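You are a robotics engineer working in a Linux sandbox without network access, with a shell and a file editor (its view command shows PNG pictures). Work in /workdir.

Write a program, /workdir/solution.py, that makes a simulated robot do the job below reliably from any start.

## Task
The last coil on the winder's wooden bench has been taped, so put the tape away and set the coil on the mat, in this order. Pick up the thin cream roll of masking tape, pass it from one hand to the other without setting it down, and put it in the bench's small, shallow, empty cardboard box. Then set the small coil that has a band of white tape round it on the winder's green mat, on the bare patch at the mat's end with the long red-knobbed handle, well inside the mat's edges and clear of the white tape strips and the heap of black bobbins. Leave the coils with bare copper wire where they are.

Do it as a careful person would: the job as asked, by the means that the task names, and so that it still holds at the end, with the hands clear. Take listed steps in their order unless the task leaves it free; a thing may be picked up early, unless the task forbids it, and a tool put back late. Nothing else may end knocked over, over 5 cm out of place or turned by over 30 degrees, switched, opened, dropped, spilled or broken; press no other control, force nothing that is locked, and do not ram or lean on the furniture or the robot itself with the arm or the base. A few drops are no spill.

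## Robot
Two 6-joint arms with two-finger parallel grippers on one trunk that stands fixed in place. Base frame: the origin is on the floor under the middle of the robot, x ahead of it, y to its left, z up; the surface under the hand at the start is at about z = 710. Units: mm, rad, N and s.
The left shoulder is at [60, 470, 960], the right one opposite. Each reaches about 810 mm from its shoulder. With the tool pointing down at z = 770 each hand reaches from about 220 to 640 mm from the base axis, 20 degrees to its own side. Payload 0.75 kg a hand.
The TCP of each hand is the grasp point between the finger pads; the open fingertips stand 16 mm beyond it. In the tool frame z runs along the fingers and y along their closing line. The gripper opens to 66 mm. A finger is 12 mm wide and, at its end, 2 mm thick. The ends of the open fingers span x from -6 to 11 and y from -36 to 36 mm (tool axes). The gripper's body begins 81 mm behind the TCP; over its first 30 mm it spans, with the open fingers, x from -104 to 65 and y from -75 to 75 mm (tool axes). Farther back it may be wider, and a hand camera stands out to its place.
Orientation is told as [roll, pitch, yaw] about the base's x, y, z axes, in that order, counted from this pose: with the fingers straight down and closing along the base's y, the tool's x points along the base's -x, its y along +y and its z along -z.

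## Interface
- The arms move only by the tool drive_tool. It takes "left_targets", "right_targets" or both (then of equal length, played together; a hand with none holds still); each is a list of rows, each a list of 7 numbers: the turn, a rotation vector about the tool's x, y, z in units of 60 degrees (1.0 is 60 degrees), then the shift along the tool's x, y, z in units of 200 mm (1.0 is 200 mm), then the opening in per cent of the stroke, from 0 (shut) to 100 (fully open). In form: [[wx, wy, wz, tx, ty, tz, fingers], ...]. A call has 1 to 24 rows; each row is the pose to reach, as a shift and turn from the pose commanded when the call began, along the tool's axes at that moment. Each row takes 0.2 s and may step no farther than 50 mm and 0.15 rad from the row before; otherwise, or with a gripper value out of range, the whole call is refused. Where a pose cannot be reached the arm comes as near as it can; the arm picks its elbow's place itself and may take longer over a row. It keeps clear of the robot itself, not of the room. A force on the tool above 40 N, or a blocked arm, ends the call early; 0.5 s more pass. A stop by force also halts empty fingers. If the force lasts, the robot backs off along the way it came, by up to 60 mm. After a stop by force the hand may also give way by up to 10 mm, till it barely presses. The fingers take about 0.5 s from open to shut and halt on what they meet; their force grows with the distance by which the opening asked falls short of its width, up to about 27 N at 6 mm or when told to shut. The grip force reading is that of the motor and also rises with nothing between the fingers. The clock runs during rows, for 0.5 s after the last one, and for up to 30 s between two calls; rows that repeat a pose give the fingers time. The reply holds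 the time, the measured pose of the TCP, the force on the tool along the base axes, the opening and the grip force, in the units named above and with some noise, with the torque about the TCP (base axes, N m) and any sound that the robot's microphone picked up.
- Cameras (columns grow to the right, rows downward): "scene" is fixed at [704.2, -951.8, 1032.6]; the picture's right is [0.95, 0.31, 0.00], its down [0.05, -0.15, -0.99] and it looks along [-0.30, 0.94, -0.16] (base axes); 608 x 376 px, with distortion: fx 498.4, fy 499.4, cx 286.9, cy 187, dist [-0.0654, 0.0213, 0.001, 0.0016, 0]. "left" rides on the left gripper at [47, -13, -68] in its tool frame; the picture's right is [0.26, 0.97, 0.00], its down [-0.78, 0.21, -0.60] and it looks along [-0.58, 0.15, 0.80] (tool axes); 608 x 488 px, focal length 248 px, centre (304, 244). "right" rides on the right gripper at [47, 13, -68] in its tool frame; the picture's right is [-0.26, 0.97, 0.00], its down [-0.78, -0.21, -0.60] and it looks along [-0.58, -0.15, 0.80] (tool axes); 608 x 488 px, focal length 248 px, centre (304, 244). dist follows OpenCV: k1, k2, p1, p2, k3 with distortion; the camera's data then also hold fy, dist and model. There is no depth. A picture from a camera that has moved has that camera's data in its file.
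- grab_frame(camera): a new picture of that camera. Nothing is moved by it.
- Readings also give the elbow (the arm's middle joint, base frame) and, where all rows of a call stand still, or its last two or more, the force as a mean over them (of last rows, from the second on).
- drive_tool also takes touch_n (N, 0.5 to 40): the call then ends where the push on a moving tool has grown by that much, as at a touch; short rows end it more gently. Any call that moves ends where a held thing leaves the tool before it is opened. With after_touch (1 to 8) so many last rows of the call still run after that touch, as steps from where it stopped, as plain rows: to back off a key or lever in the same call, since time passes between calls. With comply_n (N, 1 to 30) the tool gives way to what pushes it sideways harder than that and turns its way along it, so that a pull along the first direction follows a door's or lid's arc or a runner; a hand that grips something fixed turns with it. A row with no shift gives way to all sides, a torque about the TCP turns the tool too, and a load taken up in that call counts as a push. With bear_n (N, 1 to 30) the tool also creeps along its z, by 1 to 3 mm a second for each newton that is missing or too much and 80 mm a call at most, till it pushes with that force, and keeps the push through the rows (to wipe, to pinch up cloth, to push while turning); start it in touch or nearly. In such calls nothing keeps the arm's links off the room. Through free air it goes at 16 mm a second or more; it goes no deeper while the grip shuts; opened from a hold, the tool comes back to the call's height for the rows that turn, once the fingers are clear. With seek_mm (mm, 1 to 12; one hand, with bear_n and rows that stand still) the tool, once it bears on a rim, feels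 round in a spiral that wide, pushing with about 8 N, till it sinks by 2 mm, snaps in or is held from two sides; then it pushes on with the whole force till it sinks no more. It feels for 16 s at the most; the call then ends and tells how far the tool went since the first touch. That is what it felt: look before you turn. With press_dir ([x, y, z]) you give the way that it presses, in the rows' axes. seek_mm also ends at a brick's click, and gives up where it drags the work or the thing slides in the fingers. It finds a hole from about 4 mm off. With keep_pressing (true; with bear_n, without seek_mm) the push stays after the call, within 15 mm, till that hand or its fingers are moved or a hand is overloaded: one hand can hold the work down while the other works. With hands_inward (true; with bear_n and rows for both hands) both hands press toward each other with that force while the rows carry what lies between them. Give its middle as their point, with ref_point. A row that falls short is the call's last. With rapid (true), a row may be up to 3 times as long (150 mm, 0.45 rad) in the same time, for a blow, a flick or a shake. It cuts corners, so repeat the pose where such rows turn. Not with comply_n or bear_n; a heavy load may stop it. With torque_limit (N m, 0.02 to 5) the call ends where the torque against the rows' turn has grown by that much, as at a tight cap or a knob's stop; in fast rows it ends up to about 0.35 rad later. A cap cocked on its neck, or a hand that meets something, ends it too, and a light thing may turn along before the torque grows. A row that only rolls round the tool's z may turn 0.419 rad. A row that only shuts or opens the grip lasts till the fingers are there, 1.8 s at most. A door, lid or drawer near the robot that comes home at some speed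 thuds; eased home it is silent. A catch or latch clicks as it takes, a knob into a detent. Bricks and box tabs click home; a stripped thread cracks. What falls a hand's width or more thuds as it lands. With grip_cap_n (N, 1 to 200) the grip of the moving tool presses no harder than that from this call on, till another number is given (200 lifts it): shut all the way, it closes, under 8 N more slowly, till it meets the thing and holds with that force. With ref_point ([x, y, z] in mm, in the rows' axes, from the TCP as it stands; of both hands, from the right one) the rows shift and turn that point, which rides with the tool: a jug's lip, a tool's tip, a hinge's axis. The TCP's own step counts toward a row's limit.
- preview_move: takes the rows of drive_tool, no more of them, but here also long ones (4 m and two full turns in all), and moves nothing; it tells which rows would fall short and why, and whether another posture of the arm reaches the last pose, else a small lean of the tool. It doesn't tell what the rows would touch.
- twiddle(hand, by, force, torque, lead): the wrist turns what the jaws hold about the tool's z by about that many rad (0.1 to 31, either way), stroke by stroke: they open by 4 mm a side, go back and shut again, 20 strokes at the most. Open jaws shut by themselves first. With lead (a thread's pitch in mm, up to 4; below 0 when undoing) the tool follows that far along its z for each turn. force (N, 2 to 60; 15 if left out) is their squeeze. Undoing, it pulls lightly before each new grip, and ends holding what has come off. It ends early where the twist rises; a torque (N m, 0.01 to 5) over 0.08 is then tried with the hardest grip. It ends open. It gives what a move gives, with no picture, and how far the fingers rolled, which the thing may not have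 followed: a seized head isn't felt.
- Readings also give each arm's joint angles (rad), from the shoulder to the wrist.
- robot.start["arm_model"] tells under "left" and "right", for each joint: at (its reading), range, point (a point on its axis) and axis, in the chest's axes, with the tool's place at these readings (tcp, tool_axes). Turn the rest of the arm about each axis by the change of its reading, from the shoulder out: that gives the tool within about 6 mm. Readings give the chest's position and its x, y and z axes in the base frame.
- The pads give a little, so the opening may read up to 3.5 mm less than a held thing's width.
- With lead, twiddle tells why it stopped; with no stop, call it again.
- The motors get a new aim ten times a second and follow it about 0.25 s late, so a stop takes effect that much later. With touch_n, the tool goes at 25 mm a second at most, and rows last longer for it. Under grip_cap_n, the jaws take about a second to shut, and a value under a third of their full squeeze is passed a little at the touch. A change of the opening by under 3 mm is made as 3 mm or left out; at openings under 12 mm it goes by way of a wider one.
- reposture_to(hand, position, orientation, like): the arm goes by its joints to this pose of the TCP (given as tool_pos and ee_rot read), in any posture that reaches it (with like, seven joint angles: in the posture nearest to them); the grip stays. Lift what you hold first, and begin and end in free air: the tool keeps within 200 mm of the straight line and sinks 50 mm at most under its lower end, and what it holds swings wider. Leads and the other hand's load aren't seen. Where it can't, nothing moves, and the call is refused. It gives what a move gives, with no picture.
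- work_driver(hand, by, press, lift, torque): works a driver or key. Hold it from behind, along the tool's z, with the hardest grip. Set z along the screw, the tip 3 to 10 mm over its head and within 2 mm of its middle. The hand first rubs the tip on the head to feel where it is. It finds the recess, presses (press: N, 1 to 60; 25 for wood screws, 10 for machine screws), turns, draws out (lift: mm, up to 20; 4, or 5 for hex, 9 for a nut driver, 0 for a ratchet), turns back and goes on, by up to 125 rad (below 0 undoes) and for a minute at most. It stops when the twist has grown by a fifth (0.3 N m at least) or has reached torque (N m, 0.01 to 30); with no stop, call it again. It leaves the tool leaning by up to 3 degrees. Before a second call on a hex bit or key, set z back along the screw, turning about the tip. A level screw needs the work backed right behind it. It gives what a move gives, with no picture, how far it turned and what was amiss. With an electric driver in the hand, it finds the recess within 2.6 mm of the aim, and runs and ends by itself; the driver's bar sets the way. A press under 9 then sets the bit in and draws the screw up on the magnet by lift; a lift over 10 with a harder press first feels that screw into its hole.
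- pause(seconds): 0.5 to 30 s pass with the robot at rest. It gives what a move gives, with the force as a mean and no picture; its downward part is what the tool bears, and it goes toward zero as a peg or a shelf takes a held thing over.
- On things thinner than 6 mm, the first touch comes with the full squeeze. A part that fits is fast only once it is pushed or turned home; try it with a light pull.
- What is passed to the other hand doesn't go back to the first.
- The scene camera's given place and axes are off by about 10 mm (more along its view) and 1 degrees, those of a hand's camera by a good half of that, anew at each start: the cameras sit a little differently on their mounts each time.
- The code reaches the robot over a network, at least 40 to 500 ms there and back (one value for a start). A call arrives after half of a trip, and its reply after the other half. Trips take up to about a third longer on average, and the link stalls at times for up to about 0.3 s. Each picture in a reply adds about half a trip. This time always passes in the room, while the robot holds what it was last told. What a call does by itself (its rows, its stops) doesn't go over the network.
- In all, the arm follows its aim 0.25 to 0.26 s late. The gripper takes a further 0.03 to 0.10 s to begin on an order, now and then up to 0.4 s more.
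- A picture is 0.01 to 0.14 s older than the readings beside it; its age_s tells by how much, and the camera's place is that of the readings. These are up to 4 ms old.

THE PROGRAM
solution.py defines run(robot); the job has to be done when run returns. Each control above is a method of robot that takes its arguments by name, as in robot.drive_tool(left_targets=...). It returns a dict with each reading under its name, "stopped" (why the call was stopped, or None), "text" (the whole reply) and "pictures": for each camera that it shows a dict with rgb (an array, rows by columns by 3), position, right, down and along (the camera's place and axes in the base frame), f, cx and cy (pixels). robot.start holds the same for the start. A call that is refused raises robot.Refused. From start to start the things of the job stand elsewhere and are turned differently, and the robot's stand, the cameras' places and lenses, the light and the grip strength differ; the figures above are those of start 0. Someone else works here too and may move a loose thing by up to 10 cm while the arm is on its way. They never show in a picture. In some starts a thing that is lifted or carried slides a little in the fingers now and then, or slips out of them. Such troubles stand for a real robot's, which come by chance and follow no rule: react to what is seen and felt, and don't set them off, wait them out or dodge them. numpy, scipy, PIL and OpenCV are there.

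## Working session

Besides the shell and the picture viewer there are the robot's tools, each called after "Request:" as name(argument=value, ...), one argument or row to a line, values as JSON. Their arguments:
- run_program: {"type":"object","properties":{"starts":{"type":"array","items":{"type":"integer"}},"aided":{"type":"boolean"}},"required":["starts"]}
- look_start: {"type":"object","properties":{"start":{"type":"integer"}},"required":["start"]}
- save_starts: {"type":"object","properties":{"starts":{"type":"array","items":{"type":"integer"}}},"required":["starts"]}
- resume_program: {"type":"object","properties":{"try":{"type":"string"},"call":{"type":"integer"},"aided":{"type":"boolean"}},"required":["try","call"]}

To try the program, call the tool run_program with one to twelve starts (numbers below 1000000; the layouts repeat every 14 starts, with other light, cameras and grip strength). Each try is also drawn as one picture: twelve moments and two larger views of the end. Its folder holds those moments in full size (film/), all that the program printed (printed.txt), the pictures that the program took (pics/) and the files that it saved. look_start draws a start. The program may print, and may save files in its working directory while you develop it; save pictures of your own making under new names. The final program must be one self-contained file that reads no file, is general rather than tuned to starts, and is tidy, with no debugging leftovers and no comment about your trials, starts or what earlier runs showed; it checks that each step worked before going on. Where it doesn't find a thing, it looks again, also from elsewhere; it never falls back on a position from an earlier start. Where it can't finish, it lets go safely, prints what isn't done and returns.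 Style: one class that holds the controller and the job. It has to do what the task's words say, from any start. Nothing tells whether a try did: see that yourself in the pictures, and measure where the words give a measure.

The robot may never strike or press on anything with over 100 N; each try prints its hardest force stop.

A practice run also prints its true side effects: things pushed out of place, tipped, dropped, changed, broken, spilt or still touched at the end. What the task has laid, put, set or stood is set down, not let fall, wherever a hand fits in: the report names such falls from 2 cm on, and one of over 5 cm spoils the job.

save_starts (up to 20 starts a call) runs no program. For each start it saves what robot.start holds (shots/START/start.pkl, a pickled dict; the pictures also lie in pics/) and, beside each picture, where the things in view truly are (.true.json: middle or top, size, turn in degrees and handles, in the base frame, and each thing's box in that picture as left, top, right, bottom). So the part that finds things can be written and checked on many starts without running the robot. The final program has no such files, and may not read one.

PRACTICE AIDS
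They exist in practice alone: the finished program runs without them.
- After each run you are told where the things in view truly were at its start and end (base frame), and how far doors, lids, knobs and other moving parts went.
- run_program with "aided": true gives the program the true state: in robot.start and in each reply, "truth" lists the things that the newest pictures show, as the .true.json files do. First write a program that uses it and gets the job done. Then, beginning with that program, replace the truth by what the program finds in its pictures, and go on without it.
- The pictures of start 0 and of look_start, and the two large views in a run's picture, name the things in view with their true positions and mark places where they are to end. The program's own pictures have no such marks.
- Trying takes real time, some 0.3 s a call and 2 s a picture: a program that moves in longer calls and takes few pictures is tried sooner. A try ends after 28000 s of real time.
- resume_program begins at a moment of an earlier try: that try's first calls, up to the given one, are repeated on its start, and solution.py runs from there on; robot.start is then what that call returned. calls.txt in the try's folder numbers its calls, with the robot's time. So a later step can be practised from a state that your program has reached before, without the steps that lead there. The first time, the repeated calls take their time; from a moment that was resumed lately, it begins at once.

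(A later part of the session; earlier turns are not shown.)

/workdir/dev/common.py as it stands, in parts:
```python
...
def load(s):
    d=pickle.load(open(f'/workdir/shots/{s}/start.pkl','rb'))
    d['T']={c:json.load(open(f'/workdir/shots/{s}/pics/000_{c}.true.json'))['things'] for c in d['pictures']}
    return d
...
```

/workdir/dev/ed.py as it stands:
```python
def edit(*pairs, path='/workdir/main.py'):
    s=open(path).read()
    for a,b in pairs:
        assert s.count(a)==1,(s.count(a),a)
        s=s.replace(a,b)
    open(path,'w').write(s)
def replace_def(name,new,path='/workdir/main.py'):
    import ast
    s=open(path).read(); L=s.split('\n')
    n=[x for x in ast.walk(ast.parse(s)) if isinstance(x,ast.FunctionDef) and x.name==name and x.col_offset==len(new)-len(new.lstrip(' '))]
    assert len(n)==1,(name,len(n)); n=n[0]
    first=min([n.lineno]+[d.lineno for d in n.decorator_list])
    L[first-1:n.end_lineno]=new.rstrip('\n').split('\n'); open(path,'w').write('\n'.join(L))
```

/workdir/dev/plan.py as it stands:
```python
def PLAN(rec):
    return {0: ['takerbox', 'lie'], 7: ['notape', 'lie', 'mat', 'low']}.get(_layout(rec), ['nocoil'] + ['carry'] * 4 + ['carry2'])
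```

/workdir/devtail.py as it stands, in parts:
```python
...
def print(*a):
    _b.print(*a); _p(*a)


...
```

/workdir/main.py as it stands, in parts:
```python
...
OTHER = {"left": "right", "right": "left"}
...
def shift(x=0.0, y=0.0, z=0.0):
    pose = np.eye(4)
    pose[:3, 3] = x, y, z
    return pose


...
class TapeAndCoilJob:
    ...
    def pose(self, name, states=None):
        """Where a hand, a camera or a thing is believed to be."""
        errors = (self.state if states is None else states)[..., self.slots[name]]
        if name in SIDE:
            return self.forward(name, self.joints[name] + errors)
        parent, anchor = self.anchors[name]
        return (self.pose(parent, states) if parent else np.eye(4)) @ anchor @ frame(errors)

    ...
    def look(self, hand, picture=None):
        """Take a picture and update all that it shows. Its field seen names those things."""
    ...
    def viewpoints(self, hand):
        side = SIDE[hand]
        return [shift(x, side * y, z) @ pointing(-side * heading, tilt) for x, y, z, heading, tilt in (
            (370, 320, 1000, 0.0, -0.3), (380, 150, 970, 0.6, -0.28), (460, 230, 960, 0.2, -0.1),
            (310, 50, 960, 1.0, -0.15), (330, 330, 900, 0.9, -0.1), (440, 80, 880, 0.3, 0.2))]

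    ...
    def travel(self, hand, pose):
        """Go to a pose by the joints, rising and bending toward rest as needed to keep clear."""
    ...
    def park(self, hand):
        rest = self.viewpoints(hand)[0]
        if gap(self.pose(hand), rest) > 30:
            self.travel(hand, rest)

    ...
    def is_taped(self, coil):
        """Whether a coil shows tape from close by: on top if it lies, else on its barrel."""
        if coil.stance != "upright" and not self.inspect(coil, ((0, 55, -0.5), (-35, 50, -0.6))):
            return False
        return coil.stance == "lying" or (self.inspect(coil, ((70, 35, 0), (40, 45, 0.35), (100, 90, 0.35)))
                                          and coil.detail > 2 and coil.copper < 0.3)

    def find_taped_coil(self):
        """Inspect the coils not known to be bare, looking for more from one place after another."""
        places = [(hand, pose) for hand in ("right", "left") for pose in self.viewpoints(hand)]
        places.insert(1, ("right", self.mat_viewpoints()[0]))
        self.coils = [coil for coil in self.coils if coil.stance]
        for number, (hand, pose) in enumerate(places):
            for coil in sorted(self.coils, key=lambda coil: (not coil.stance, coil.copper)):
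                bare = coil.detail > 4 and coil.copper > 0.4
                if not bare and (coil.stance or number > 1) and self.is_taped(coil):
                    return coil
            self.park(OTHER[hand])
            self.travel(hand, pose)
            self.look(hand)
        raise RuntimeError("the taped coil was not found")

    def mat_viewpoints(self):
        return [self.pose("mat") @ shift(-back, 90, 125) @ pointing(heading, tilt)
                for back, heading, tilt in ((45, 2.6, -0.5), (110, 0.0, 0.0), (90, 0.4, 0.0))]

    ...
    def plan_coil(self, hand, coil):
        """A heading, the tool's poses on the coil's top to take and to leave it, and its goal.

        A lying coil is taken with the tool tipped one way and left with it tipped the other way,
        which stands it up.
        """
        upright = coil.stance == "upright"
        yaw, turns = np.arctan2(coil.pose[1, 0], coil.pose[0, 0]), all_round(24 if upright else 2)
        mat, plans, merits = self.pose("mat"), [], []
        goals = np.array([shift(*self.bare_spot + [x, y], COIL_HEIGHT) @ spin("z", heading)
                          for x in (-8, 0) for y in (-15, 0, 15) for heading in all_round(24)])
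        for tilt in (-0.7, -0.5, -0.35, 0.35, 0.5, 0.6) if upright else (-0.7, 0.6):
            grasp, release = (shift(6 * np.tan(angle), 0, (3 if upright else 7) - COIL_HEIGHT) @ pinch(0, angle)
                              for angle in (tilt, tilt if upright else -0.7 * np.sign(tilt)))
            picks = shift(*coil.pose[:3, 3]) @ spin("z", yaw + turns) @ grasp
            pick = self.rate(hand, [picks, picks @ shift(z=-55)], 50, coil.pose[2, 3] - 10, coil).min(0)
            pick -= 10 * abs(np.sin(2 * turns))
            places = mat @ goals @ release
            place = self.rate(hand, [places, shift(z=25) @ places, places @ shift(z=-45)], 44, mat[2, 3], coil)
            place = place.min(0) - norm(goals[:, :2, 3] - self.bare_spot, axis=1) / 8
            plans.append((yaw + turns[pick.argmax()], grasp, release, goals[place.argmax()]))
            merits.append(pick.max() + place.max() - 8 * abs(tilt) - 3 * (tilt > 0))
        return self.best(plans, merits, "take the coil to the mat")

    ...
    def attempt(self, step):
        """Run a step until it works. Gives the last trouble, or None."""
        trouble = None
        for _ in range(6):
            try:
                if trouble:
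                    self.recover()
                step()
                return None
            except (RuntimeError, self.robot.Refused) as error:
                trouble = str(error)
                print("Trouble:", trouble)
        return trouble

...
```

```bash
cd /workdir && cat dev/mock.py && cat dev/replay.py && cat dev/sum.py && nproc
```

```text
"""kinematics-only runs on displaced layouts"""
import sys,os; os.environ['OMP_NUM_THREADS']='1'; os.environ['OPENBLAS_NUM_THREADS']='1'; sys.path[:0]=['dev','.']
from common import load,np
import main as M, traceback, collections
from main import shift,spin,inv,norm,SimpleNamespace as NS
from multiprocessing import Pool
np.set_printoptions(precision=0)
LAY=[((550,-203),(328,27,-28),(428,-291),(259,-420),(655,-305)),((558,-154),(372,112,98),(512,-253),(477,-370),(655,-255)),((535,-112),(425,210,30),(486,-210),(461,-320),(655,-205)),
((503,-29),(307,104,82),(325,-191),(214,-320),(605,-205)),((518,-40),(318,-30,125),(392,-214),(267,-320),(605,-205)),((356,-92),(381,162,52),(328,-194),(260,-320),(605,-205)),
((431,-216),(334,77,-91),(481,-319),(394,-420),(605,-305)),((503,-91),(295,-11,156),(477,-187),(372,-320),(605,-205)),((382,-224),(371,90,161),(478,-316),(328,-420),(605,-305)),
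((481,-97),(285,-76,113),(248,-242),(216,-370),(605,-255)),((412,-226),(283,-32,-108),(318,-228),(227,-370),(605,-255)),((406,-151),(310,126,-151),(360,-252),(260,-370),(605,-255)),((467,40),(296,-41,-96),(275,-212),(253,-320),(605,-205))]
START=load(0)
class Mock(M.TapeAndCoilJob):
    def __init__(s,L,rng):
        super().__init__(NS(start=dict(START),Refused=KeyboardInterrupt)); s.L=L; s.rng=rng; s.minroom=(99,''); s.phase=''; s.minslack=(9,)
        for h in M.SIDE: s.joints[h]=s.inverse(h,s.viewpoints(h)[0])[0]
        s.admit('mat','bench',shift(*L[4]-[55,95],90),0); s.admit('box','bench',shift(*L[1][:2],70)@spin('z',np.radians(L[1][2])),0); s.admit('roll','bench',shift(*L[0],8),0)
        s.coils=[s.new(L[2],0.),s.new(L[3],1.)]
    def new(s,p,c): return NS(pose=shift(*p,729)@spin('z',s.rng.uniform(0,3.14)),copper=c,detail=9,stance='upright')
    def look(s,hand,picture=None):
        for c in s.coils:
            if c.detail==0: c.detail,c.copper,c.stance=9,0,'upright'
        if 'roll' not in s.anchors: s.admit('roll','box',shift(z=-58),0)
        return NS(seen={'mat','box','roll'},coils=s.coils)
    def width(s,h): return s.opening[h] or (6 if s.phase=='tape' else 23)
    def grip(s,h,o): s.opening[h]=o
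    def follow(s,h,path,pace,touching=False):
        if pace==30:
            r=s.clearance(h,path,s.width(h)).min(); s.minroom=min(s.minroom,(round(r),[f.name for f in traceback.extract_stack()][-3]))
        sl=np.minimum(path-M.JOINT_LOW,M.JOINT_HIGH-path); s.minslack=min(s.minslack,(round(float(sl.min()),2),int(sl.min(0).argmin()),*[(f.name,f.lineno) for f in traceback.extract_stack()][-3])); s.joints[h]=path[-1]
    def sight_coil(s,h,c): s.admit('coil',None,c.pose,0)
def free(L):
    r,b,c,j,m=L; ex,ey=m-[55,95]; B=inv(shift(*b[:2])@spin('z',np.radians(b[2])))
    d=lambda p:norm((abs((B@[*p,0,1])[:2])-[92,75]).clip(0))
    cs=M.apply(inv(B),np.array([[x,y,0] for x in(-86,86) for y in(-66,66)]))
    return d(r)>56 and d(c)>35 and d(j)>25 and norm(r-c)>75 and norm(r-j)>75 and norm(c-j)>55 and max(ex-400+50,240)<r[0]<ex-25 and max(ex-400+20,225)<c[0]<ex-35 and c[1]>ey-80 and cs[:,0].min()>max(ex-400,180) and cs[:,0].max()<ex-15
def go(k):
    rng=np.random.default_rng(k)
    while True:
        L=[np.array(x,float) for x in LAY[k%13]]; w=k//13%4
        for x in L: x[:2]+=rng.normal(0,3,2)
        if w==3: break
        a=rng.uniform(0,6.3); L[w][:2]+=rng.uniform(30,100)*np.array([np.cos(a),np.sin(a)])
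        if free(L): break
    J=Mock(L,rng); err=''
    try:
        J.phase='tape'; J.put_tape_away(); J.phase='coil'; J.bare_spot=np.array([52,85.]); J.park('left')
        J.travel('right',J.pose('mat')@shift(-45,90,125)@M.pointing(2.6,-.5)); J.pick_coil('right'); J.set_coil('right'); J.clear_hands()
    except Exception as e: err=f"{e!r} in {[f.name for f in traceback.extract_tb(e.__traceback__)][2:-1]}"
    return k,w,L,err,J.minroom,J.minslack
if __name__=='__main__':
    n=0
    for k,w,L,err,room,sl in Pool(2).imap(go,range(int(sys.argv[1]),int(sys.argv[2])) if len(sys.argv)==3 else map(int,sys.argv[2:])):
        n+=bool(err)
        if err or room[0]<6 or sl[0]<-.05: print(k,k%13,'rbc-'[w],*L[:3],L[4]-[55,95],err,room,sl)
    print(n,'failed')
import sys,os,pickle; sys.path[:0]=['/workdir/dev','/workdir']
from common import montage,np,cv2
def unpack(rep):
    rep=dict(rep)
    if rep.get('pictures'): rep['pictures']={c:dict(p,rgb=cv2.imdecode(p['rgb'],1)) for c,p in rep['pictures'].items()}
    return rep
class Replay:
    class Refused(Exception): pass
    def __init__(s,run):
        d=pickle.load(open(f'/workdir/runs/{run}/log.pkl','rb')); s.start=unpack(d[0]); s.log=d[1]; s.i=0
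    def __getattr__(s,n):
        def f(**k):
            m,kk,rep=s.log[s.i]; s.i+=1
            assert m==n,(s.i,m,n)
            if isinstance(rep,str): raise s.Refused(rep)
            return unpack(rep)
        return f
def looks(run):
    """yield (call, hand, job restored before the look, picture, truth)"""
    import main as M
    start,log,snaps=pickle.load(open(f'/workdir/runs/{run}/log.pkl','rb'))
    for call,hand,snap,reading in snaps:
        J=M.TapeAndCoilJob.__new__(M.TapeAndCoilJob); J.__dict__.update(pickle.loads(snap)); J.reading=reading
        rep=log[call-1][2] if call else start
        yield call,hand,J,(lambda rep=rep,hand=hand:unpack(rep)['pictures'][hand]),rep.get('truth')
def overlay(J,v):
    import main as M
    im=(v.rgb*(1+(1-v.clear[...,None])*[.5,0,0])).clip(0,255).astype(np.uint8)
    for n,o in M.OUTLINES.items():
        if n in J.anchors:
            for p in M.pixels(v,M.apply(np.linalg.inv(v.pose)@J.pose(n),o[:,:3])).clip(-9,999):
                cv2.circle(im,tuple(np.round(p).astype(int).tolist()),1,(0,255,0) if n in v.seen else (255,0,255),-1)
    for c in v.coils:
        p=M.pixels(v,M.apply(np.linalg.inv(v.pose),c.pose[None,:3,3]))[0]; cv2.drawMarker(im,tuple(np.round(p).astype(int).tolist()),(255,255,0),0,8)
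    return im
if __name__=='__main__':
    run=sys.argv[1]
    if sys.argv[2]=='re':
        import solution; os.chdir(f'/workdir/runs/{run}'); solution.run(Replay(run))
    else:
        want=list(map(int,sys.argv[2:])); ims=[]
        for call,hand,J,pic,truth in looks(run):
            if call in want:
                v=J.look(hand,pic()); im=overlay(J,v); cv2.putText(im,f'{call} {hand}',(5,20),0,.7,(255,255,0),2); ims.append(im); print(call,hand,v.seen)
        montage(ims,'/workdir/pics/a.png',min(3,len(ims)),0.8 if len(ims)>2 else 1)
import sys,re
for run in sys.argv[1:]:
    o=[];F=0
    for l in open(run+'/trace.txt'):
        m=re.match(r'\[(\d+) t=\d+\] +(\w+) ?(\w*)',l)
        if not m: o.append('<<'+l.strip()[:60]+'>>') if not l.startswith('Done') else 0; continue
        if m[2].isupper(): o.append(f'|{m[1]}{m[2]}')
        elif m[2]=='look':
            s=''.join(x[0] for x in re.findall(r"'(\w+)'",l)); h=re.search(r'held \[(.*?)\] n \[ *(\S+)',l)
            o.append(m[3][0].upper()+s+'c'*len(re.findall(r' c\[',l))+('(%.0f,%.0f,%.0f°)'%(float(h[1].split()[0]),float(h[1].split()[2]),float(h[2])) if h else ''))
        elif m[2]=='grip' and ' 0 ->' in l: o.append('w'+l.split('->')[1].split()[0])
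        f=re.search(r'F \[(.*?)\]',l)
        if f: F=max(F,sum(float(x)**2 for x in f[1].split(','))**.5)
    print(run.split('/')[-1],'F%.0f'%F,*o[3:])
2
```

```bash
cd /workdir && cat > dev/t_lean3.py <<'E'
import sys,time; sys.path[:0]=['dev','.']
from replay import *
from main import *
np.set_printoptions(precision=1,suppress=True,linewidth=150)
for run,call,hand,snap,pic,c in pickle.load(open('dev/lean.pkl','rb')):
    J=TapeAndCoilJob.__new__(TapeAndCoilJob); J.__dict__.update(pickle.loads(snap)); J.upset=True; J.coil_goal=None
    t=time.time(); v=J.look(hand,pic)
    if 'roll' in v.seen:
        P=J.pose('roll'); print(run,call,'%.1fs'%(time.time()-t),'true tilt',c['tilt'],'est %.0f'%np.degrees(np.arccos(P[2,2])),(P@shift(z=-4))[:3,3]-c['centre'])
    else: print(run,call,'%.1fs'%(time.time()-t),'-',end=' | ')
E
python dev/t_lean3.py
```

```text
018_start1 95 0.4s - | 018_start1 97 1.0s - | 018_start1 99 0.5s - | 018_start1 101 0.9s true tilt 114 est 65 [-5.   4.  -0.7]
018_start1 103 0.4s - | 018_start1 105 0.3s - | 018_start1 108 0.4s - | 018_start1 110 0.2s - | 018_start1 112 0.1s - | 018_start1 114 0.7s true tilt 114 est 61 [-5.7  7.6  9.5]
018_start1 116 0.5s - | 018_start1 119 0.1s - | 018_start4 56 0.4s - | 018_start4 58 0.4s - | 018_start4 60 0.3s - | 018_start4 62 0.9s true tilt 49 est 49 [-0.7 -3.8 -0.2]
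018_start4 64 0.2s - | 018_start4 66 0.2s - | 018_start4 69 0.3s - | 018_start4 71 0.1s - | 018_start4 73 0.2s - | 018_start4 75 0.9s true tilt 49 est 46 [ 0.6 -5.1 -1.3]
018_start4 77 0.2s - | 018_start4 80 0.2s - | 018_start12 143 0.3s - | 018_start12 145 0.3s - | 018_start12 147 0.3s - | 018_start12 149 0.3s - | 018_start12 151 0.2s - | 018_start12 153 0.2s - | 018_start12 156 0.6s - | 018_start12 158 0.9s true tilt 61 est 61 [-1.5  3.7  0.9]
018_start12 160 0.1s - | 018_start12 162 0.5s true tilt 61 est 61 [-2.4  4.4  0.3]
018_start12 164 0.3s - | 018_start12 166 0.2s - | 
```

```bash
cd /workdir && time python dev/mock.py 0 52
```

```text
22 9 b [479. -99.] [ 343. -137.  113.] [ 245. -245.] [ 554. -346.] RuntimeError('there is no free way to take the coil to the mat') in ['plan_coil'] (10, 'pass_roll') (-0.0, 2, 'lay_roll', 1070)
25 12 b [467.  40.] [327. -41. -96.] [ 273. -211.] [ 550. -299.]  (4, 'pass_roll') (0.18, 1, 'pick_roll', 998)
1 failed
real	0m46.877s
user	1m30.313s
sys	0m1.544s
```

```bash
cd /workdir && python - <<'E'
import sys; sys.path.insert(0,'dev')
from ed import *
replace_def('find_taped_coil','''    def find_taped_coil(self):
        """Inspect the coils not known to be bare, looking for more from one place after another."""
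        places = [(hand, pose) for hand in ("right", "left") for pose in self.viewpoints(hand)]
        places.insert(1, ("right", self.mat_viewpoints()[0]))
        self.coils = [coil for coil in self.coils if coil.stance]
        for number, place in enumerate([None] + places):
            if place:
                self.look_from(*place)
            for coil in sorted(self.coils, key=lambda coil: (not coil.stance, coil.copper)):
                bare = coil.detail > 4 and coil.copper > 0.4
                if not bare and (coil.stance or number > 1) and self.is_taped(coil):
                    return coil
        raise RuntimeError("the taped coil was not found")
''')
replace_def('search','''    def look_from(self, hand, pose):
        self.park(OTHER[hand])
        self.travel(hand, pose)
        return self.look(hand)

    def search(self, name, hands):
        """Look from one place after another until a thing shows."""
        if not any(name in self.look_from(hand, pose).seen for hand in hands for pose in self.viewpoints(hand)):
            raise RuntimeError(f"the {name} was not found")
''')
E
sed -i 's/(-0.7, -0.5, -0.35, 0.35, 0.5, 0.6) if upright/(-0.7, -0.5, -0.35, -0.2, 0.2, 0.35, 0.5, 0.6) if upright/' main.py && python dev/mock.py 22 23; grep -n "hold_over_box" main.py; diff dev/main_v15.py main.py | grep -n "for tilt" 
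```

```text
0 failed
1037:    def hold_over_box(self, hand):
1064:        number = self.hold_over_box(hand)
387:<         for tilt in (-0.5, -0.35, -0.2, 0, 0.2, 0.35, 0.5, 0.6):
390:>         for tilt in (-0.7, -0.5, -0.35, -0.2, 0.2, 0.35, 0.5, 0.6) if upright else (-0.7, 0.6):
```

```bash
cd /workdir && python - <<'E'
import sys; sys.path.insert(0,'dev')
from ed import *
edit(("except (RuntimeError, self.robot.Refused) as error:","except (RuntimeError, ValueError, self.robot.Refused) as error:"))
E
cat main.py devtail.py dev/inj_mix.py dev/plan.py > solution.py && python -c "import solution"
```

```text
(no output)
```

Request:
run_program(
  starts=[1,4,12,21,3,9],
  aided=true,
)

```text
start 1: the program ran to its end; ended at 385 s after 159 calls; force stops 0; side effects: tape roll was dropped, not set down; picture: runs/019_start1/film.png
truly, at the start (base frame, mm): started masking tape roll middle [558.0, -154.0, 714.0], turned 64.0 degrees; empty packing box middle [372.0, 112.0, 745.0], turned 98.0 degrees; taped coil middle [512.0, -253.0, 719.0], turned -85.0 degrees; green mat top [655.0, -255.0, 800.0], turned -90.0 degrees; tape strip middle [609.0, 9.0, 800.0], turned -86.0 degrees; tape strip middle [609.0, -6.0, 800.0], turned -86.0 degrees; tape strip middle [607.0, -20.0, 800.0], turned -86.0 degrees; tape strip middle [607.0, -35.0, 800.0], turned -86.0 degrees; tape strip middle [608.0, 98.0, 800.0], turned -87.0 degrees; tape strip length middle [619.0, 39.0, 800.0], turned to -0.1 degrees (shut 0.0, open 110.0); tape strip middle [607.0, 112.0, 800.0], turned -87.0 degrees; tape strip length middle [621.0, 10.0, 800.0], turned to -0.1 degrees (shut 0.0, open 110.0); tape strip middle [610.0, -49.0, 800.0], turned -86.0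 degrees; tape strip length middle [619.0, -19.0, 800.0], turned to -0.1 degrees (shut 0.0, open 110.0); tape strip middle [609.0, -63.0, 800.0], turned -87.0 degrees; tape strip middle [610.0, -78.0, 800.0], turned -87.0 degrees
truly, at the end (base frame, mm): empty packing box middle [372.0, 112.0, 745.0], turned 98.0 degrees; taped coil middle [512.0, -253.0, 719.0], turned -85.0 degrees; green mat top [655.0, -255.0, 800.0], turned -90.0 degrees; loosely wound reject coil middle [477.0, -370.0, 719.0], turned -90.0 degrees; tape strip middle [609.0, 199.0, 800.0], turned -86.0 degrees; brown scrap box middle [603.0, 406.0, 780.0], turned -86.0 degrees; wound coil middle [698.0, -276.0, 937.0], turned -90.0 degrees; tape strip length middle [631.0, 215.0, 800.0], turned to 0.1 degrees (shut 0.0, open 110.0); tape strip middle [609.0, 141.0, 800.0], turned -86.0 degrees; turret clamp lever middle [722.0, 320.0, 914.0], turned to -0.0 degrees (shut 0.0, open 55.0); tape strip middle [609.0, 126.0, 800.0], turned -86.0 degrees; tape strip length middle [632.0, 158.0, 800.0], turned to 0.1 degrees (shut 0.0, open 110.0); tape strip length middle [622.0, 142.0, 800.0], turned to -0.1 degrees (shut 0.0, open 110.0); wound coil middle [698.0, -176.0, 937.0], turned -90.0 degrees; tape strip middle [607.0, 112.0, 800.0], turned -87.0 degrees; tape strip length middle [621.0, 127.0, 800.0], turned to -0.1 degrees (shut 0.0, open 110.0)
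truly, parts that move: tape strip length turns from 0 (shut) to 110 (open) degrees: -0.1 at the start, -0.1 to -0.1 on the way, -0.1 at the end; tape strip length turns from 0 (shut) to 110 (open) degrees: -0.1 at the start, -0.1 to -0.1 on the way, -0.1 at the end; tape strip length turns from 0 (shut) to 110 (open) degrees: -0.1 at the start, -0.1 to -0.1 on the way, -0.1 at the end; turret clamp lever turns from 0 (shut) to 55 (open) degrees: -0 at the start, -0 to -0 on the way, -0 at the end; red stop button slides from 0 (shut) to 4 (open) mm: -0 at the start, -0 to -0 on the way, -0 at the end; yellow reset button slides from 0 (shut) to 4 (open) mm: -0 at the start, -0 to -0 on the way, -0 at the end; green start button slides from 0 (shut) to 4 (open) mm: -0 at the start, -0 to -0 on the way, -0 at the end; tape strip length turns from 0 (shut) to 110 (open) degrees: 0.1 at the start, 0.1 to 0.1 on the way, 0.1 at the end
Trouble: the roll is not in the right hand
Trouble: the roll is not in the right hand
Trouble: the roll is not in the right hand
Trouble: the roll is not in the right hand
Trouble: the roll was not found
Trouble: the roll was not found
Not done: the tape is not put away and the coil is not on the mat (the roll was not found).

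start 4: the program ran to its end; ended at 522 s after 217 calls; force stops 0; side effects: none; picture: runs/019_start4/film.png
truly, at the start (base frame, mm): started masking tape roll middle [518.0, -40.0, 714.0], turned 99.0 degrees; empty packing box middle [318.0, -30.0, 745.0], turned 125.0 degrees; taped coil middle [392.0, -214.0, 719.0], turned 23.0 degrees; green mat top [605.0, -205.0, 800.0], turned -90.0 degrees; tape strip middle [557.0, 30.0, 800.0], turned -86.0 degrees; tape strip middle [559.0, 59.0, 800.0], turned -86.0 degrees; tape strip middle [559.0, 44.0, 800.0], turned -86.0 degrees; tape strip middle [559.0, 73.0, 800.0], turned -86.0 degrees; tape strip middle [557.0, 88.0, 800.0], turned -87.0 degrees; tape strip middle [557.0, 15.0, 800.0], turned -86.0 degrees; tape strip middle [558.0, 103.0, 800.0], turned -87.0 degrees; tape strip middle [560.0, 0.0, 800.0], turned -86.0 degrees; tape strip middle [560.0, 117.0, 800.0], turned -87.0 degrees; tape strip middle [556.0, 132.0, 800.0], turned -87.0 degrees; tape strip middle [559.0, -13.0, 800.0], turned -87.0 degrees; tape strip length middle [569.0, 31.0, 800.0], turned to -0.1 degrees (shut 0.0, open 110.0)
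truly, at the end (base frame, mm): started masking tape roll middle [329.0, -39.0, 718.0], turned -28.0 degrees; empty packing box middle [318.0, -30.0, 745.0], turned 125.0 degrees; taped coil middle [392.0, -214.0, 719.0], turned 23.0 degrees; green mat top [605.0, -205.0, 800.0], turned -90.0 degrees; wound coil middle [648.0, -226.0, 937.0], turned -90.0 degrees; loosely wound reject coil middle [267.0, -320.0, 719.0], turned -90.0 degrees; wound coil middle [648.0, 274.0, 937.0], turned -90.0 degrees; tape strip middle [559.0, 176.0, 800.0], turned -86.0 degrees; tape strip middle [557.0, 162.0, 800.0], turned -87.0 degrees; tape strip middle [557.0, -125.0, 800.0], turned -85.0 degrees; wound coil middle [648.0, 174.0, 937.0], turned -90.0 degrees; tape strip length middle [569.0, 163.0, 800.0], turned to -0.1 degrees (shut 0.0, open 110.0); tape strip middle [558.0, 147.0, 800.0], turned -87.0 degrees; tape strip length middle [570.0, -124.0, 800.0], turned to -0.1 degrees (shut 0.0, open 110.0); wound coil middle [648.0, -126.0, 937.0], turned -90.0 degrees; tape strip length middle [581.0, 163.0, 800.0], turned to 0.1 degrees (shut 0.0, open 110.0)
truly, parts that move: tape strip length turns from 0 (shut) to 110 (open) degrees: -0.1 at the start, -0.1 to -0.1 on the way, -0.1 at the end; tape strip length turns from 0 (shut) to 110 (open) degrees: -0.1 at the start, -0.1 to -0.1 on the way, -0.1 at the end; turret clamp lever turns from 0 (shut) to 55 (open) degrees: -0 at the start, -0 to -0 on the way, -0 at the end; tape strip length turns from 0 (shut) to 110 (open) degrees: -0.1 at the start, -0.1 to -0.1 on the way, -0.1 at the end; tape strip length turns from 0 (shut) to 110 (open) degrees: 0.1 at the start, 0.1 to 0.1 on the way, 0.1 at the end; tape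 strip length turns from 0 (shut) to 110 (open) degrees: -0.1 at the start, -0.1 to -0.1 on the way, -0.1 at the end; tape strip length turns from 0 (shut) to 110 (open) degrees: -0.1 at the start, -0.1 to -0.1 on the way, -0.1 at the end; tape strip length turns from 0 (shut) to 110 (open) degrees: 0.1 at the start, 0.1 to 0.1 on the way, 0.1 at the end
Trouble: the roll is not in the right hand
Trouble: the roll is not in the left hand
Trouble: the roll is not in the left hand
Trouble: the roll is not in the left hand
Trouble: the roll is not in the left hand
Done: the tape is in the box and the taped coil is on the mat.

start 12: the program ran to its end; ended at 423 s after 154 calls; force stops 0; side effects: tape roll is still touched; picture: runs/019_start12/film.png
truly, at the start (base frame, mm): started masking tape roll middle [406.0, -151.0, 714.0], turned 44.0 degrees; empty packing box middle [310.0, 126.0, 745.0], turned -151.0 degrees; taped coil middle [360.0, -252.0, 719.0], turned 73.0 degrees; green mat top [605.0, -255.0, 800.0], turned -90.0 degrees; tape strip middle [556.0, 82.0, 800.0], turned -87.0 degrees; tape strip middle [558.0, 54.0, 800.0], turned -87.0 degrees; tape strip middle [558.0, 98.0, 800.0], turned -87.0 degrees; tape strip middle [557.0, 39.0, 800.0], turned -87.0 degrees; tape strip middle [560.0, 68.0, 800.0], turned -87.0 degrees; tape strip middle [557.0, 112.0, 800.0], turned -87.0 degrees; tape strip middle [559.0, 23.0, 800.0], turned -86.0 degrees; tape strip middle [559.0, 126.0, 800.0], turned -86.0 degrees; tape strip middle [559.0, 9.0, 800.0], turned -86.0 degrees; tape strip length middle [568.0, 82.0, 800.0], turned to -0.1 degrees (shut 0.0, open 110.0); tape strip middle [559.0, 141.0, 800.0], turned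 -86.0 degrees; tape strip length middle [570.0, 54.0, 800.0], turned to -0.1 degrees (shut 0.0, open 110.0)
truly, at the end (base frame, mm): started masking tape roll middle [198.0, 31.0, 753.0], turned 110.0 degrees; empty packing box middle [310.0, 127.0, 745.0], turned -150.0 degrees; taped coil middle [360.0, -252.0, 719.0], turned 73.0 degrees; green mat top [605.0, -255.0, 800.0], turned -90.0 degrees; wound coil middle [648.0, -276.0, 937.0], turned -90.0 degrees; wound coil middle [648.0, 224.0, 937.0], turned -90.0 degrees; brown scrap box middle [553.0, 406.0, 780.0], turned -86.0 degrees; loosely wound reject coil middle [260.0, -370.0, 719.0], turned -90.0 degrees; tape strip middle [557.0, -175.0, 800.0], turned -85.0 degrees; wound coil middle [648.0, -176.0, 937.0], turned -90.0 degrees; wound coil middle [648.0, 124.0, 937.0], turned -90.0 degrees; emergency stop knob middle [660.0, 505.0, 946.0], slid to 0.0 (shut 0.0, open 7.0); tape strip length middle [617.0, -169.0, 800.0], turned to 0.0 degrees (shut 0.0, open 110.0); tape strip end middle [629.0, -167.0, 800.0], turned to 0.0 degrees (shut 0.0, open 110.0); tape strip middle [560.0, -78.0, 800.0], turned -87.0 degrees; wound coil middle [648.0, -76.0, 937.0], turned -90.0 degrees
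truly, parts that move: tape strip length turns from 0 (shut) to 110 (open) degrees: -0.1 at the start, -0.1 to -0.1 on the way, -0.1 at the end; tape strip length turns from 0 (shut) to 110 (open) degrees: -0.1 at the start, -0.1 to -0.1 on the way, -0.1 at the end; tape strip length turns from 0 (shut) to 110 (open) degrees: -0.1 at the start, -0.1 to -0.1 on the way, -0.1 at the end; turret clamp lever turns from 0 (shut) to 55 (open) degrees: -0 at the start, -0 to -0 on the way, -0 at the end; tape strip length turns from 0 (shut) to 110 (open) degrees: -0.1 at the start, -0.1 to -0.1 on the way, -0.1 at the end; tape strip length turns from 0 (shut) to 110 (open) degrees: -0.1 at the start, -0.1 to -0.1 on the way, -0.1 at the end; tape strip length turns from 0 (shut) to 110 (open) degrees: 0 at the start, 0 to 0 on the way, 0 at the end; tape strip length turns from 0 (shut) to 110 (open) degrees: -0.1 at the start, -0.1 to -0.1 on the way, -0.1 at the end
Trouble: the roll is not in the right hand
Trouble: the roll is not in the right hand
Trouble: the roll is not in the right hand
Trouble: the roll is not in the right hand
Trouble: the roll is not in the left hand
Trouble: the roll is no longer where it was
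Not done: the tape is not put away and the coil is not on the mat (the roll is no longer where it was).

start 21: the program ran to its end; ended at 746 s after 263 calls; force stops 0; side effects: none; picture: runs/019_start21/film.png
truly, at the start (base frame, mm): started masking tape roll middle [503.0, -91.0, 714.0], turned -75.0 degrees; empty packing box middle [295.0, -11.0, 745.0], turned 156.0 degrees; taped coil middle [477.0, -187.0, 719.0], turned 167.0 degrees; green mat top [605.0, -205.0, 800.0], turned -90.0 degrees; loosely wound reject coil middle [372.0, -320.0, 719.0], turned -90.0 degrees; wound coil middle [648.0, -226.0, 937.0], turned -90.0 degrees; tape strip middle [557.0, 30.0, 800.0], turned -86.0 degrees; tape strip middle [559.0, 44.0, 800.0], turned -86.0 degrees; tape strip middle [559.0, 59.0, 800.0], turned -86.0 degrees; tape strip middle [557.0, 15.0, 800.0], turned -86.0 degrees; tape strip middle [560.0, 0.0, 800.0], turned -86.0 degrees; tape strip middle [559.0, -13.0, 800.0], turned -87.0 degrees; tape strip length middle [569.0, 31.0, 800.0], turned to -0.1 degrees (shut 0.0, open 110.0); wound coil middle [648.0, 74.0, 937.0], turned -90.0 degrees; tape strip length middle [570.0, 16.0, 800.0], turned to -0.1 degrees (shut 0.0, open 110.0); tape strip middle [560.0, -29.0, 800.0], turned -87.0 degrees
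truly, at the end (base frame, mm): started masking tape roll middle [503.0, -91.0, 714.0], turned -75.0 degrees; empty packing box middle [348.0, -86.0, 745.0], turned 154.0 degrees; taped coil middle [603.0, -218.0, 809.0], turned 146.0 degrees; green mat top [605.0, -205.0, 800.0], turned -90.0 degrees; tape strip middle [557.0, 263.0, 800.0], turned -86.0 degrees; loosely wound reject coil middle [372.0, -320.0, 719.0], turned -90.0 degrees; tape strip middle [559.0, 249.0, 800.0], turned -86.0 degrees; tape strip length middle [569.0, 264.0, 800.0], turned to -0.1 degrees (shut 0.0, open 110.0); tape strip middle [560.0, 234.0, 800.0], turned -86.0 degrees; wound coil middle [648.0, 274.0, 937.0], turned -90.0 degrees; tape strip length middle [571.0, 250.0, 800.0], turned to -0.1 degrees (shut 0.0, open 110.0); tape strip length middle [581.0, 265.0, 800.0], turned to 0.1 degrees (shut 0.0, open 110.0); wound coil middle [648.0, -226.0, 937.0], turned -90.0 degrees; brown scrap box middle [553.0, 456.0, 780.0], turned -86.0 degrees; turret clamp lever middle [672.0, 370.0, 914.0], turned to -0.0 degrees (shut 0.0, open 55.0); wound coil middle [648.0, 174.0, 937.0], turned -90.0 degrees
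truly, parts that move: tape strip length turns from 0 (shut) to 110 (open) degrees: -0.1 at the start, -0.1 to -0.1 on the way, -0.1 at the end; tape strip length turns from 0 (shut) to 110 (open) degrees: -0.1 at the start, -0.1 to -0.1 on the way, -0.1 at the end; turret clamp lever turns from 0 (shut) to 55 (open) degrees: -0 at the start, -0 to -0 on the way, -0 at the end; emergency stop knob slides from 0 (shut) to 7 (open) mm: 0 at the start, 0 to 0 on the way, 0 at the end; tape strip length turns from 0 (shut) to 110 (open) degrees: -0.1 at the start, -0.1 to -0.1 on the way, -0.1 at the end; tape strip length turns from 0 (shut) to 110 (open) degrees: -0.1 at the start, -0.1 to -0.1 on the way, -0.1 at the end; tape strip length turns from 0 (shut) to 110 (open) degrees: -0.1 at the start, -0.1 to -0.1 on the way, -0.1 at the end; tape strip length turns from 0 (shut) to 110 (open) degrees: -0.1 at the start, -0.1 to -0.1 on the way, -0.1 at the end
Trouble: laid
Trouble: the coil is not in the right hand
Trouble: the coil is not in the right hand
Trouble: the taped coil was not found
Trouble: the taped coil was not found
Trouble: the taped coil was not found
Not done: the coil is not on the mat (the taped coil was not found).

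start 3: the program ran to its end; ended at 455 s after 164 calls; force stops 0; side effects: tape roll is still touched; picture: runs/019_start3/film.png
truly, at the start (base frame, mm): started masking tape roll middle [503.0, -29.0, 714.0], turned -144.0 degrees; empty packing box middle [307.0, 104.0, 745.0], turned 82.0 degrees; taped coil middle [325.0, -191.0, 719.0], turned -131.0 degrees; green mat top [605.0, -205.0, 800.0], turned -90.0 degrees; wound coil middle [648.0, -226.0, 937.0], turned -90.0 degrees; tape strip middle [557.0, -125.0, 800.0], turned -85.0 degrees; wound coil middle [648.0, -126.0, 937.0], turned -90.0 degrees; tape strip middle [558.0, -103.0, 800.0], turned -85.0 degrees; tape strip length middle [570.0, -124.0, 800.0], turned to -0.1 degrees (shut 0.0, open 110.0); tape strip length middle [570.0, -102.0, 800.0], turned to -0.1 degrees (shut 0.0, open 110.0); tape strip middle [557.0, 88.0, 800.0], turned -87.0 degrees; tape strip length middle [582.0, -123.0, 800.0], turned to 0.1 degrees (shut 0.0, open 110.0); tape strip middle [558.0, 103.0, 800.0], turned -87.0 degrees; tape strip middle [559.0, 73.0, 800.0], turned -86.0 degrees; tape strip middle [559.0, 59.0, 800.0], turned -86.0 degrees; wound coil middle [648.0, 74.0, 937.0], turned -90.0 degrees
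truly, at the end (base frame, mm): started masking tape roll middle [195.0, 43.0, 753.0], turned -152.0 degrees; empty packing box middle [307.0, 104.0, 745.0], turned 82.0 degrees; taped coil middle [325.0, -191.0, 719.0], turned -131.0 degrees; green mat top [605.0, -205.0, 800.0], turned -90.0 degrees; tape strip middle [559.0, 249.0, 800.0], turned -86.0 degrees; wound coil middle [648.0, 274.0, 937.0], turned -90.0 degrees; tape strip middle [560.0, 234.0, 800.0], turned -86.0 degrees; wound coil middle [648.0, -226.0, 937.0], turned -90.0 degrees; tape strip length middle [571.0, 250.0, 800.0], turned to -0.1 degrees (shut 0.0, open 110.0); tape strip middle [559.0, 220.0, 800.0], turned -86.0 degrees; tape strip length middle [572.0, 235.0, 800.0], turned to -0.1 degrees (shut 0.0, open 110.0); tape strip middle [558.0, 206.0, 800.0], turned -86.0 degrees; tape strip length middle [571.0, 221.0, 800.0], turned to -0.1 degrees (shut 0.0, open 110.0); tape strip length middle [584.0, 236.0, 800.0], turned to 0.1 degrees (shut 0.0, open 110.0); tape strip middle [559.0, 191.0, 800.0], turned -86.0 degrees; tape strip length middle [570.0, 207.0, 800.0], turned to -0.1 degrees (shut 0.0, open 110.0)
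truly, parts that move: tape strip length turns from 0 (shut) to 110 (open) degrees: -0.1 at the start, -0.1 to -0.1 on the way, -0.1 at the end; tape strip length turns from 0 (shut) to 110 (open) degrees: -0.1 at the start, -0.1 to -0.1 on the way, -0.1 at the end; tape strip length turns from 0 (shut) to 110 (open) degrees: 0.1 at the start, 0.1 to 0.1 on the way, 0.1 at the end; turret clamp lever turns from 0 (shut) to 55 (open) degrees: -0 at the start, -0 to -0 on the way, -0 at the end; tape strip length turns from 0 (shut) to 110 (open) degrees: 0.1 at the start, 0.1 to 0.1 on the way, 0.1 at the end; tape strip length turns from 0 (shut) to 110 (open) degrees: -0 at the start, -0 to -0 on the way, -0 at the end; tape strip length turns from 0 (shut) to 110 (open) degrees: -0.1 at the start, -0.1 to -0.1 on the way, -0.1 at the end; tape strip length turns from 0 (shut) to 110 (open) degrees: -0.1 at the start, -0.1 to -0.1 on the way, -0.1 at the end
Trouble: the roll is not in the right hand
Trouble: the roll is not in the right hand
Trouble: the roll is not in the right hand
Trouble: the roll is not in the right hand
Trouble: the roll is not in the left hand
Trouble: there is no free way to the roll
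Not done: the tape is not put away and the coil is not on the mat (there is no free way to the roll).

start 9: the program ran to its end; ended at 367 s after 151 calls; force stops 0; side effects: none; picture: runs/019_start9/film.png
truly, at the start (base frame, mm): started masking tape roll middle [481.0, -97.0, 714.0], turned 1.0 degrees; empty packing box middle [285.0, -75.0, 745.0], turned 113.0 degrees; taped coil middle [248.0, -242.0, 719.0], turned 50.0 degrees; green mat top [605.0, -255.0, 800.0], turned -90.0 degrees; tape strip middle [557.0, -20.0, 800.0], turned -86.0 degrees; tape strip middle [559.0, -6.0, 800.0], turned -86.0 degrees; tape strip middle [557.0, -35.0, 800.0], turned -86.0 degrees; tape strip middle [559.0, 9.0, 800.0], turned -86.0 degrees; tape strip middle [559.0, 23.0, 800.0], turned -86.0 degrees; tape strip middle [557.0, 39.0, 800.0], turned -87.0 degrees; tape strip middle [560.0, -49.0, 800.0], turned -86.0 degrees; wound coil middle [648.0, -276.0, 937.0], turned -90.0 degrees; tape strip middle [559.0, -63.0, 800.0], turned -87.0 degrees; tape strip middle [558.0, 54.0, 800.0], turned -87.0 degrees; tape strip length middle [569.0, -19.0, 800.0], turned to -0.1 degrees (shut 0.0, open 110.0); tape strip middle [560.0, -78.0, 800.0], turned -87.0 degrees
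truly, at the end (base frame, mm): started masking tape roll middle [243.0, 23.0, 752.0], turned 1.0 degrees; empty packing box middle [285.0, -75.0, 745.0], turned 113.0 degrees; taped coil middle [248.0, -242.0, 719.0], turned 50.0 degrees; green mat top [605.0, -255.0, 800.0], turned -90.0 degrees; wound coil middle [648.0, -276.0, 937.0], turned -90.0 degrees; brown scrap box middle [553.0, 406.0, 780.0], turned -86.0 degrees; wound coil middle [648.0, 224.0, 937.0], turned -90.0 degrees; turret clamp lever middle [672.0, 320.0, 914.0], turned to -0.0 degrees (shut 0.0, open 55.0); wound coil middle [648.0, -176.0, 937.0], turned -90.0 degrees; loosely wound reject coil middle [216.0, -370.0, 719.0], turned -90.0 degrees; tape strip length middle [582.0, -173.0, 800.0], turned to 0.1 degrees (shut 0.0, open 110.0); tape strip length middle [594.0, -172.0, 800.0], turned to 0.0 degrees (shut 0.0, open 110.0); tape strip length middle [605.0, -171.0, 800.0], turned to -0.1 degrees (shut 0.0, open 110.0); emergency stop knob middle [660.0, 505.0, 946.0], slid to 0.0 (shut 0.0, open 7.0); green start button middle [704.0, 375.0, 931.0], slid to -0.0 (shut 0.0, open 4.0); tape strip length middle [617.0, -169.0, 800.0], turned to 0.0 degrees (shut 0.0, open 110.0)
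truly, parts that move: tape strip length turns from 0 (shut) to 110 (open) degrees: -0.1 at the start, -0.1 to -0.1 on the way, -0.1 at the end; tape strip length turns from 0 (shut) to 110 (open) degrees: -0.1 at the start, -0.1 to -0.1 on the way, -0.1 at the end; turret clamp lever turns from 0 (shut) to 55 (open) degrees: -0 at the start, -0 to -0 on the way, -0 at the end; tape strip length turns from 0 (shut) to 110 (open) degrees: 0.1 at the start, 0.1 to 0.1 on the way, 0.1 at the end; tape strip length turns from 0 (shut) to 110 (open) degrees: -0.1 at the start, -0.1 to -0.1 on the way, -0.1 at the end; tape strip length turns from 0 (shut) to 110 (open) degrees: 0 at the start, 0 to 0 on the way, 0 at the end; tape strip length turns from 0 (shut) to 110 (open) degrees: 0.1 at the start, 0.1 to 0.1 on the way, 0.1 at the end; tape strip length turns from 0 (shut) to 110 (open) degrees: -0.1 at the start, -0.1 to -0.1 on the way, -0.1 at the end
Trouble: the roll is not in the right hand
Trouble: the roll is not in the right hand
Trouble: the roll is not in the left hand
Trouble: the roll is not in the left hand
Trouble: the roll is no longer where it was
Trouble: the roll is no longer where it was
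Not done: the tape is not put away and the coil is not on the mat (the roll is no longer where it was).
```

```bash
cd /workdir && python dev/sum.py runs/019_start21 | cut -c1-2500; grep -n "DROP\|TRUE" runs/019_start21/trace.txt | cut -c1-260; python - <<'E'
import pickle
s,log,sn=pickle.load(open('runs/019_start21/log.pkl','rb'))
last=None
for i,(n,k,r) in enumerate(log):
    if isinstance(r,str) or 'truth' not in r: continue
    t=r['truth']; t=t['things'] if isinstance(t,dict) else t
    for x in t:
        if x['name']=='empty packing box' and (last is None or abs(x['centre'][0]-last[0])+abs(x['centre'][1]-last[1])>2):
            last=x['centre']; print(i+1,r['time'],last,r['left_tool_pos'],r['right_tool_pos'])
E
```

```text
019_start21 F21 |2SURVEY Rmrccc Rbmrcc L Lbmr Rbmrc |14PICK_COIL |14INSPECT Rrc Rrc Rrc w21.1 <<TRUE {'name': 'taped coil', 'centre': [398.0, -236.0, 723.0]>> <<Trouble: laid>> |32RECOVER |34PICK_COIL |34INSPECT Rc Rmc Rbmr Rbmrc Rmrcc |47INSPECT Rrc Rccc Rcc w22.8 <<DROP at [ 398.3 -191.9  784.9]>> <<TRUE {'name': 'taped coil', 'centre': [398.0, -204.0, 723.0]>> <<Trouble: the coil is not in the right hand>> |59RECOVER |61PICK_COIL Rmc Rbmr Rbmrc Rmrc Rbmrc |74INSPECT Rrcc Rcc Rc w22.8 <<DROP at [ 594.  -215.1  850.9]>> <<TRUE {'name': 'taped coil', 'centre': [603.0, -218.0, 809.0]>> <<Trouble: the coil is not in the right hand>> |89RECOVER |91PICK_COIL Rmc Rbmrc |97INSPECT Rmrc |99INSPECT Rmrc Rbmrc Rmrcc |106INSPECT Rmr Rbmr Rmrcc |114INSPECT Rmrc |117INSPECT Rmrc Rmr L Lbm Lr Lbmrc |131INSPECT Rmcc Lr Lmr <<Trouble: the taped coil was not found>> |141RECOVER |141PICK_COIL Rbmc Rbmrc |147INSPECT Rmccc Rbmrc |155INSPECT R Rmrcc |161INSPECT Rmcc Rbm Rbmrcc |169INSPECT Rmrcc |172INSPECT Rmrc Rbmr |177INSPECT Rbr L Lbm Lr Lbmrc |190INSPECT Rmrc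 |194INSPECT Rmrc Lr Lm <<Trouble: the taped coil was not found>> |202RECOVER |202PICK_COIL Rbmc Rbmrc |209INSPECT Rmrc |211INSPECT Rmrc Rbmrc Rbmrcc |218INSPECT Rmrc |221INSPECT Rmrc Rbm Rbmrcc |228INSPECT Rmrcc |231INSPECT Rmrc Rbmr |236INSPECT Rbr L Lbm Lr Lbmrc |249INSPECT Rmrc |253INSPECT Rmrc Lr Lmr <<Trouble: the taped coil was not found>> <<Not done: the coil is not on the mat (the taped coil was not>> |261RECOVER <<cpu 38 s>>
32:TRUE {'name': 'taped coil', 'centre': [398.0, -236.0, 723.0], 'size': [26.0, 24.0, 19.0], 'yaw': -93.0, 'tilt': 90, 'foot_top_z': [710.0, 736.0]}
60:DROP at [ 398.3 -191.9  784.9]
61:TRUE {'name': 'taped coil', 'centre': [398.0, -204.0, 723.0], 'size': [26.0, 24.0, 19.0], 'yaw': 128.0, 'tilt': 90, 'foot_top_z': [710.0, 736.0]}
90:DROP at [ 594.  -215.1  850.9]
91:TRUE {'name': 'taped coil', 'centre': [603.0, -218.0, 809.0], 'size': [26.0, 24.0, 19.0], 'yaw': 146.0, 'tilt': 180, 'foot_top_z': [800.0, 819.0]}
1 1.4 [295.0, -11.0, 745.0] [350.2, 51.4, 1016.8] [381.1, -328.1, 1015.4]
156 442.8 [348.0, -88.0, 745.0] [367.5, 322.1, 1002.7] [379.3, -25.6, 806.8]
157 445.4 [349.0, -86.0, 747.0] [367.6, 321.8, 1002.8] [383.2, -20.0, 788.6]
```

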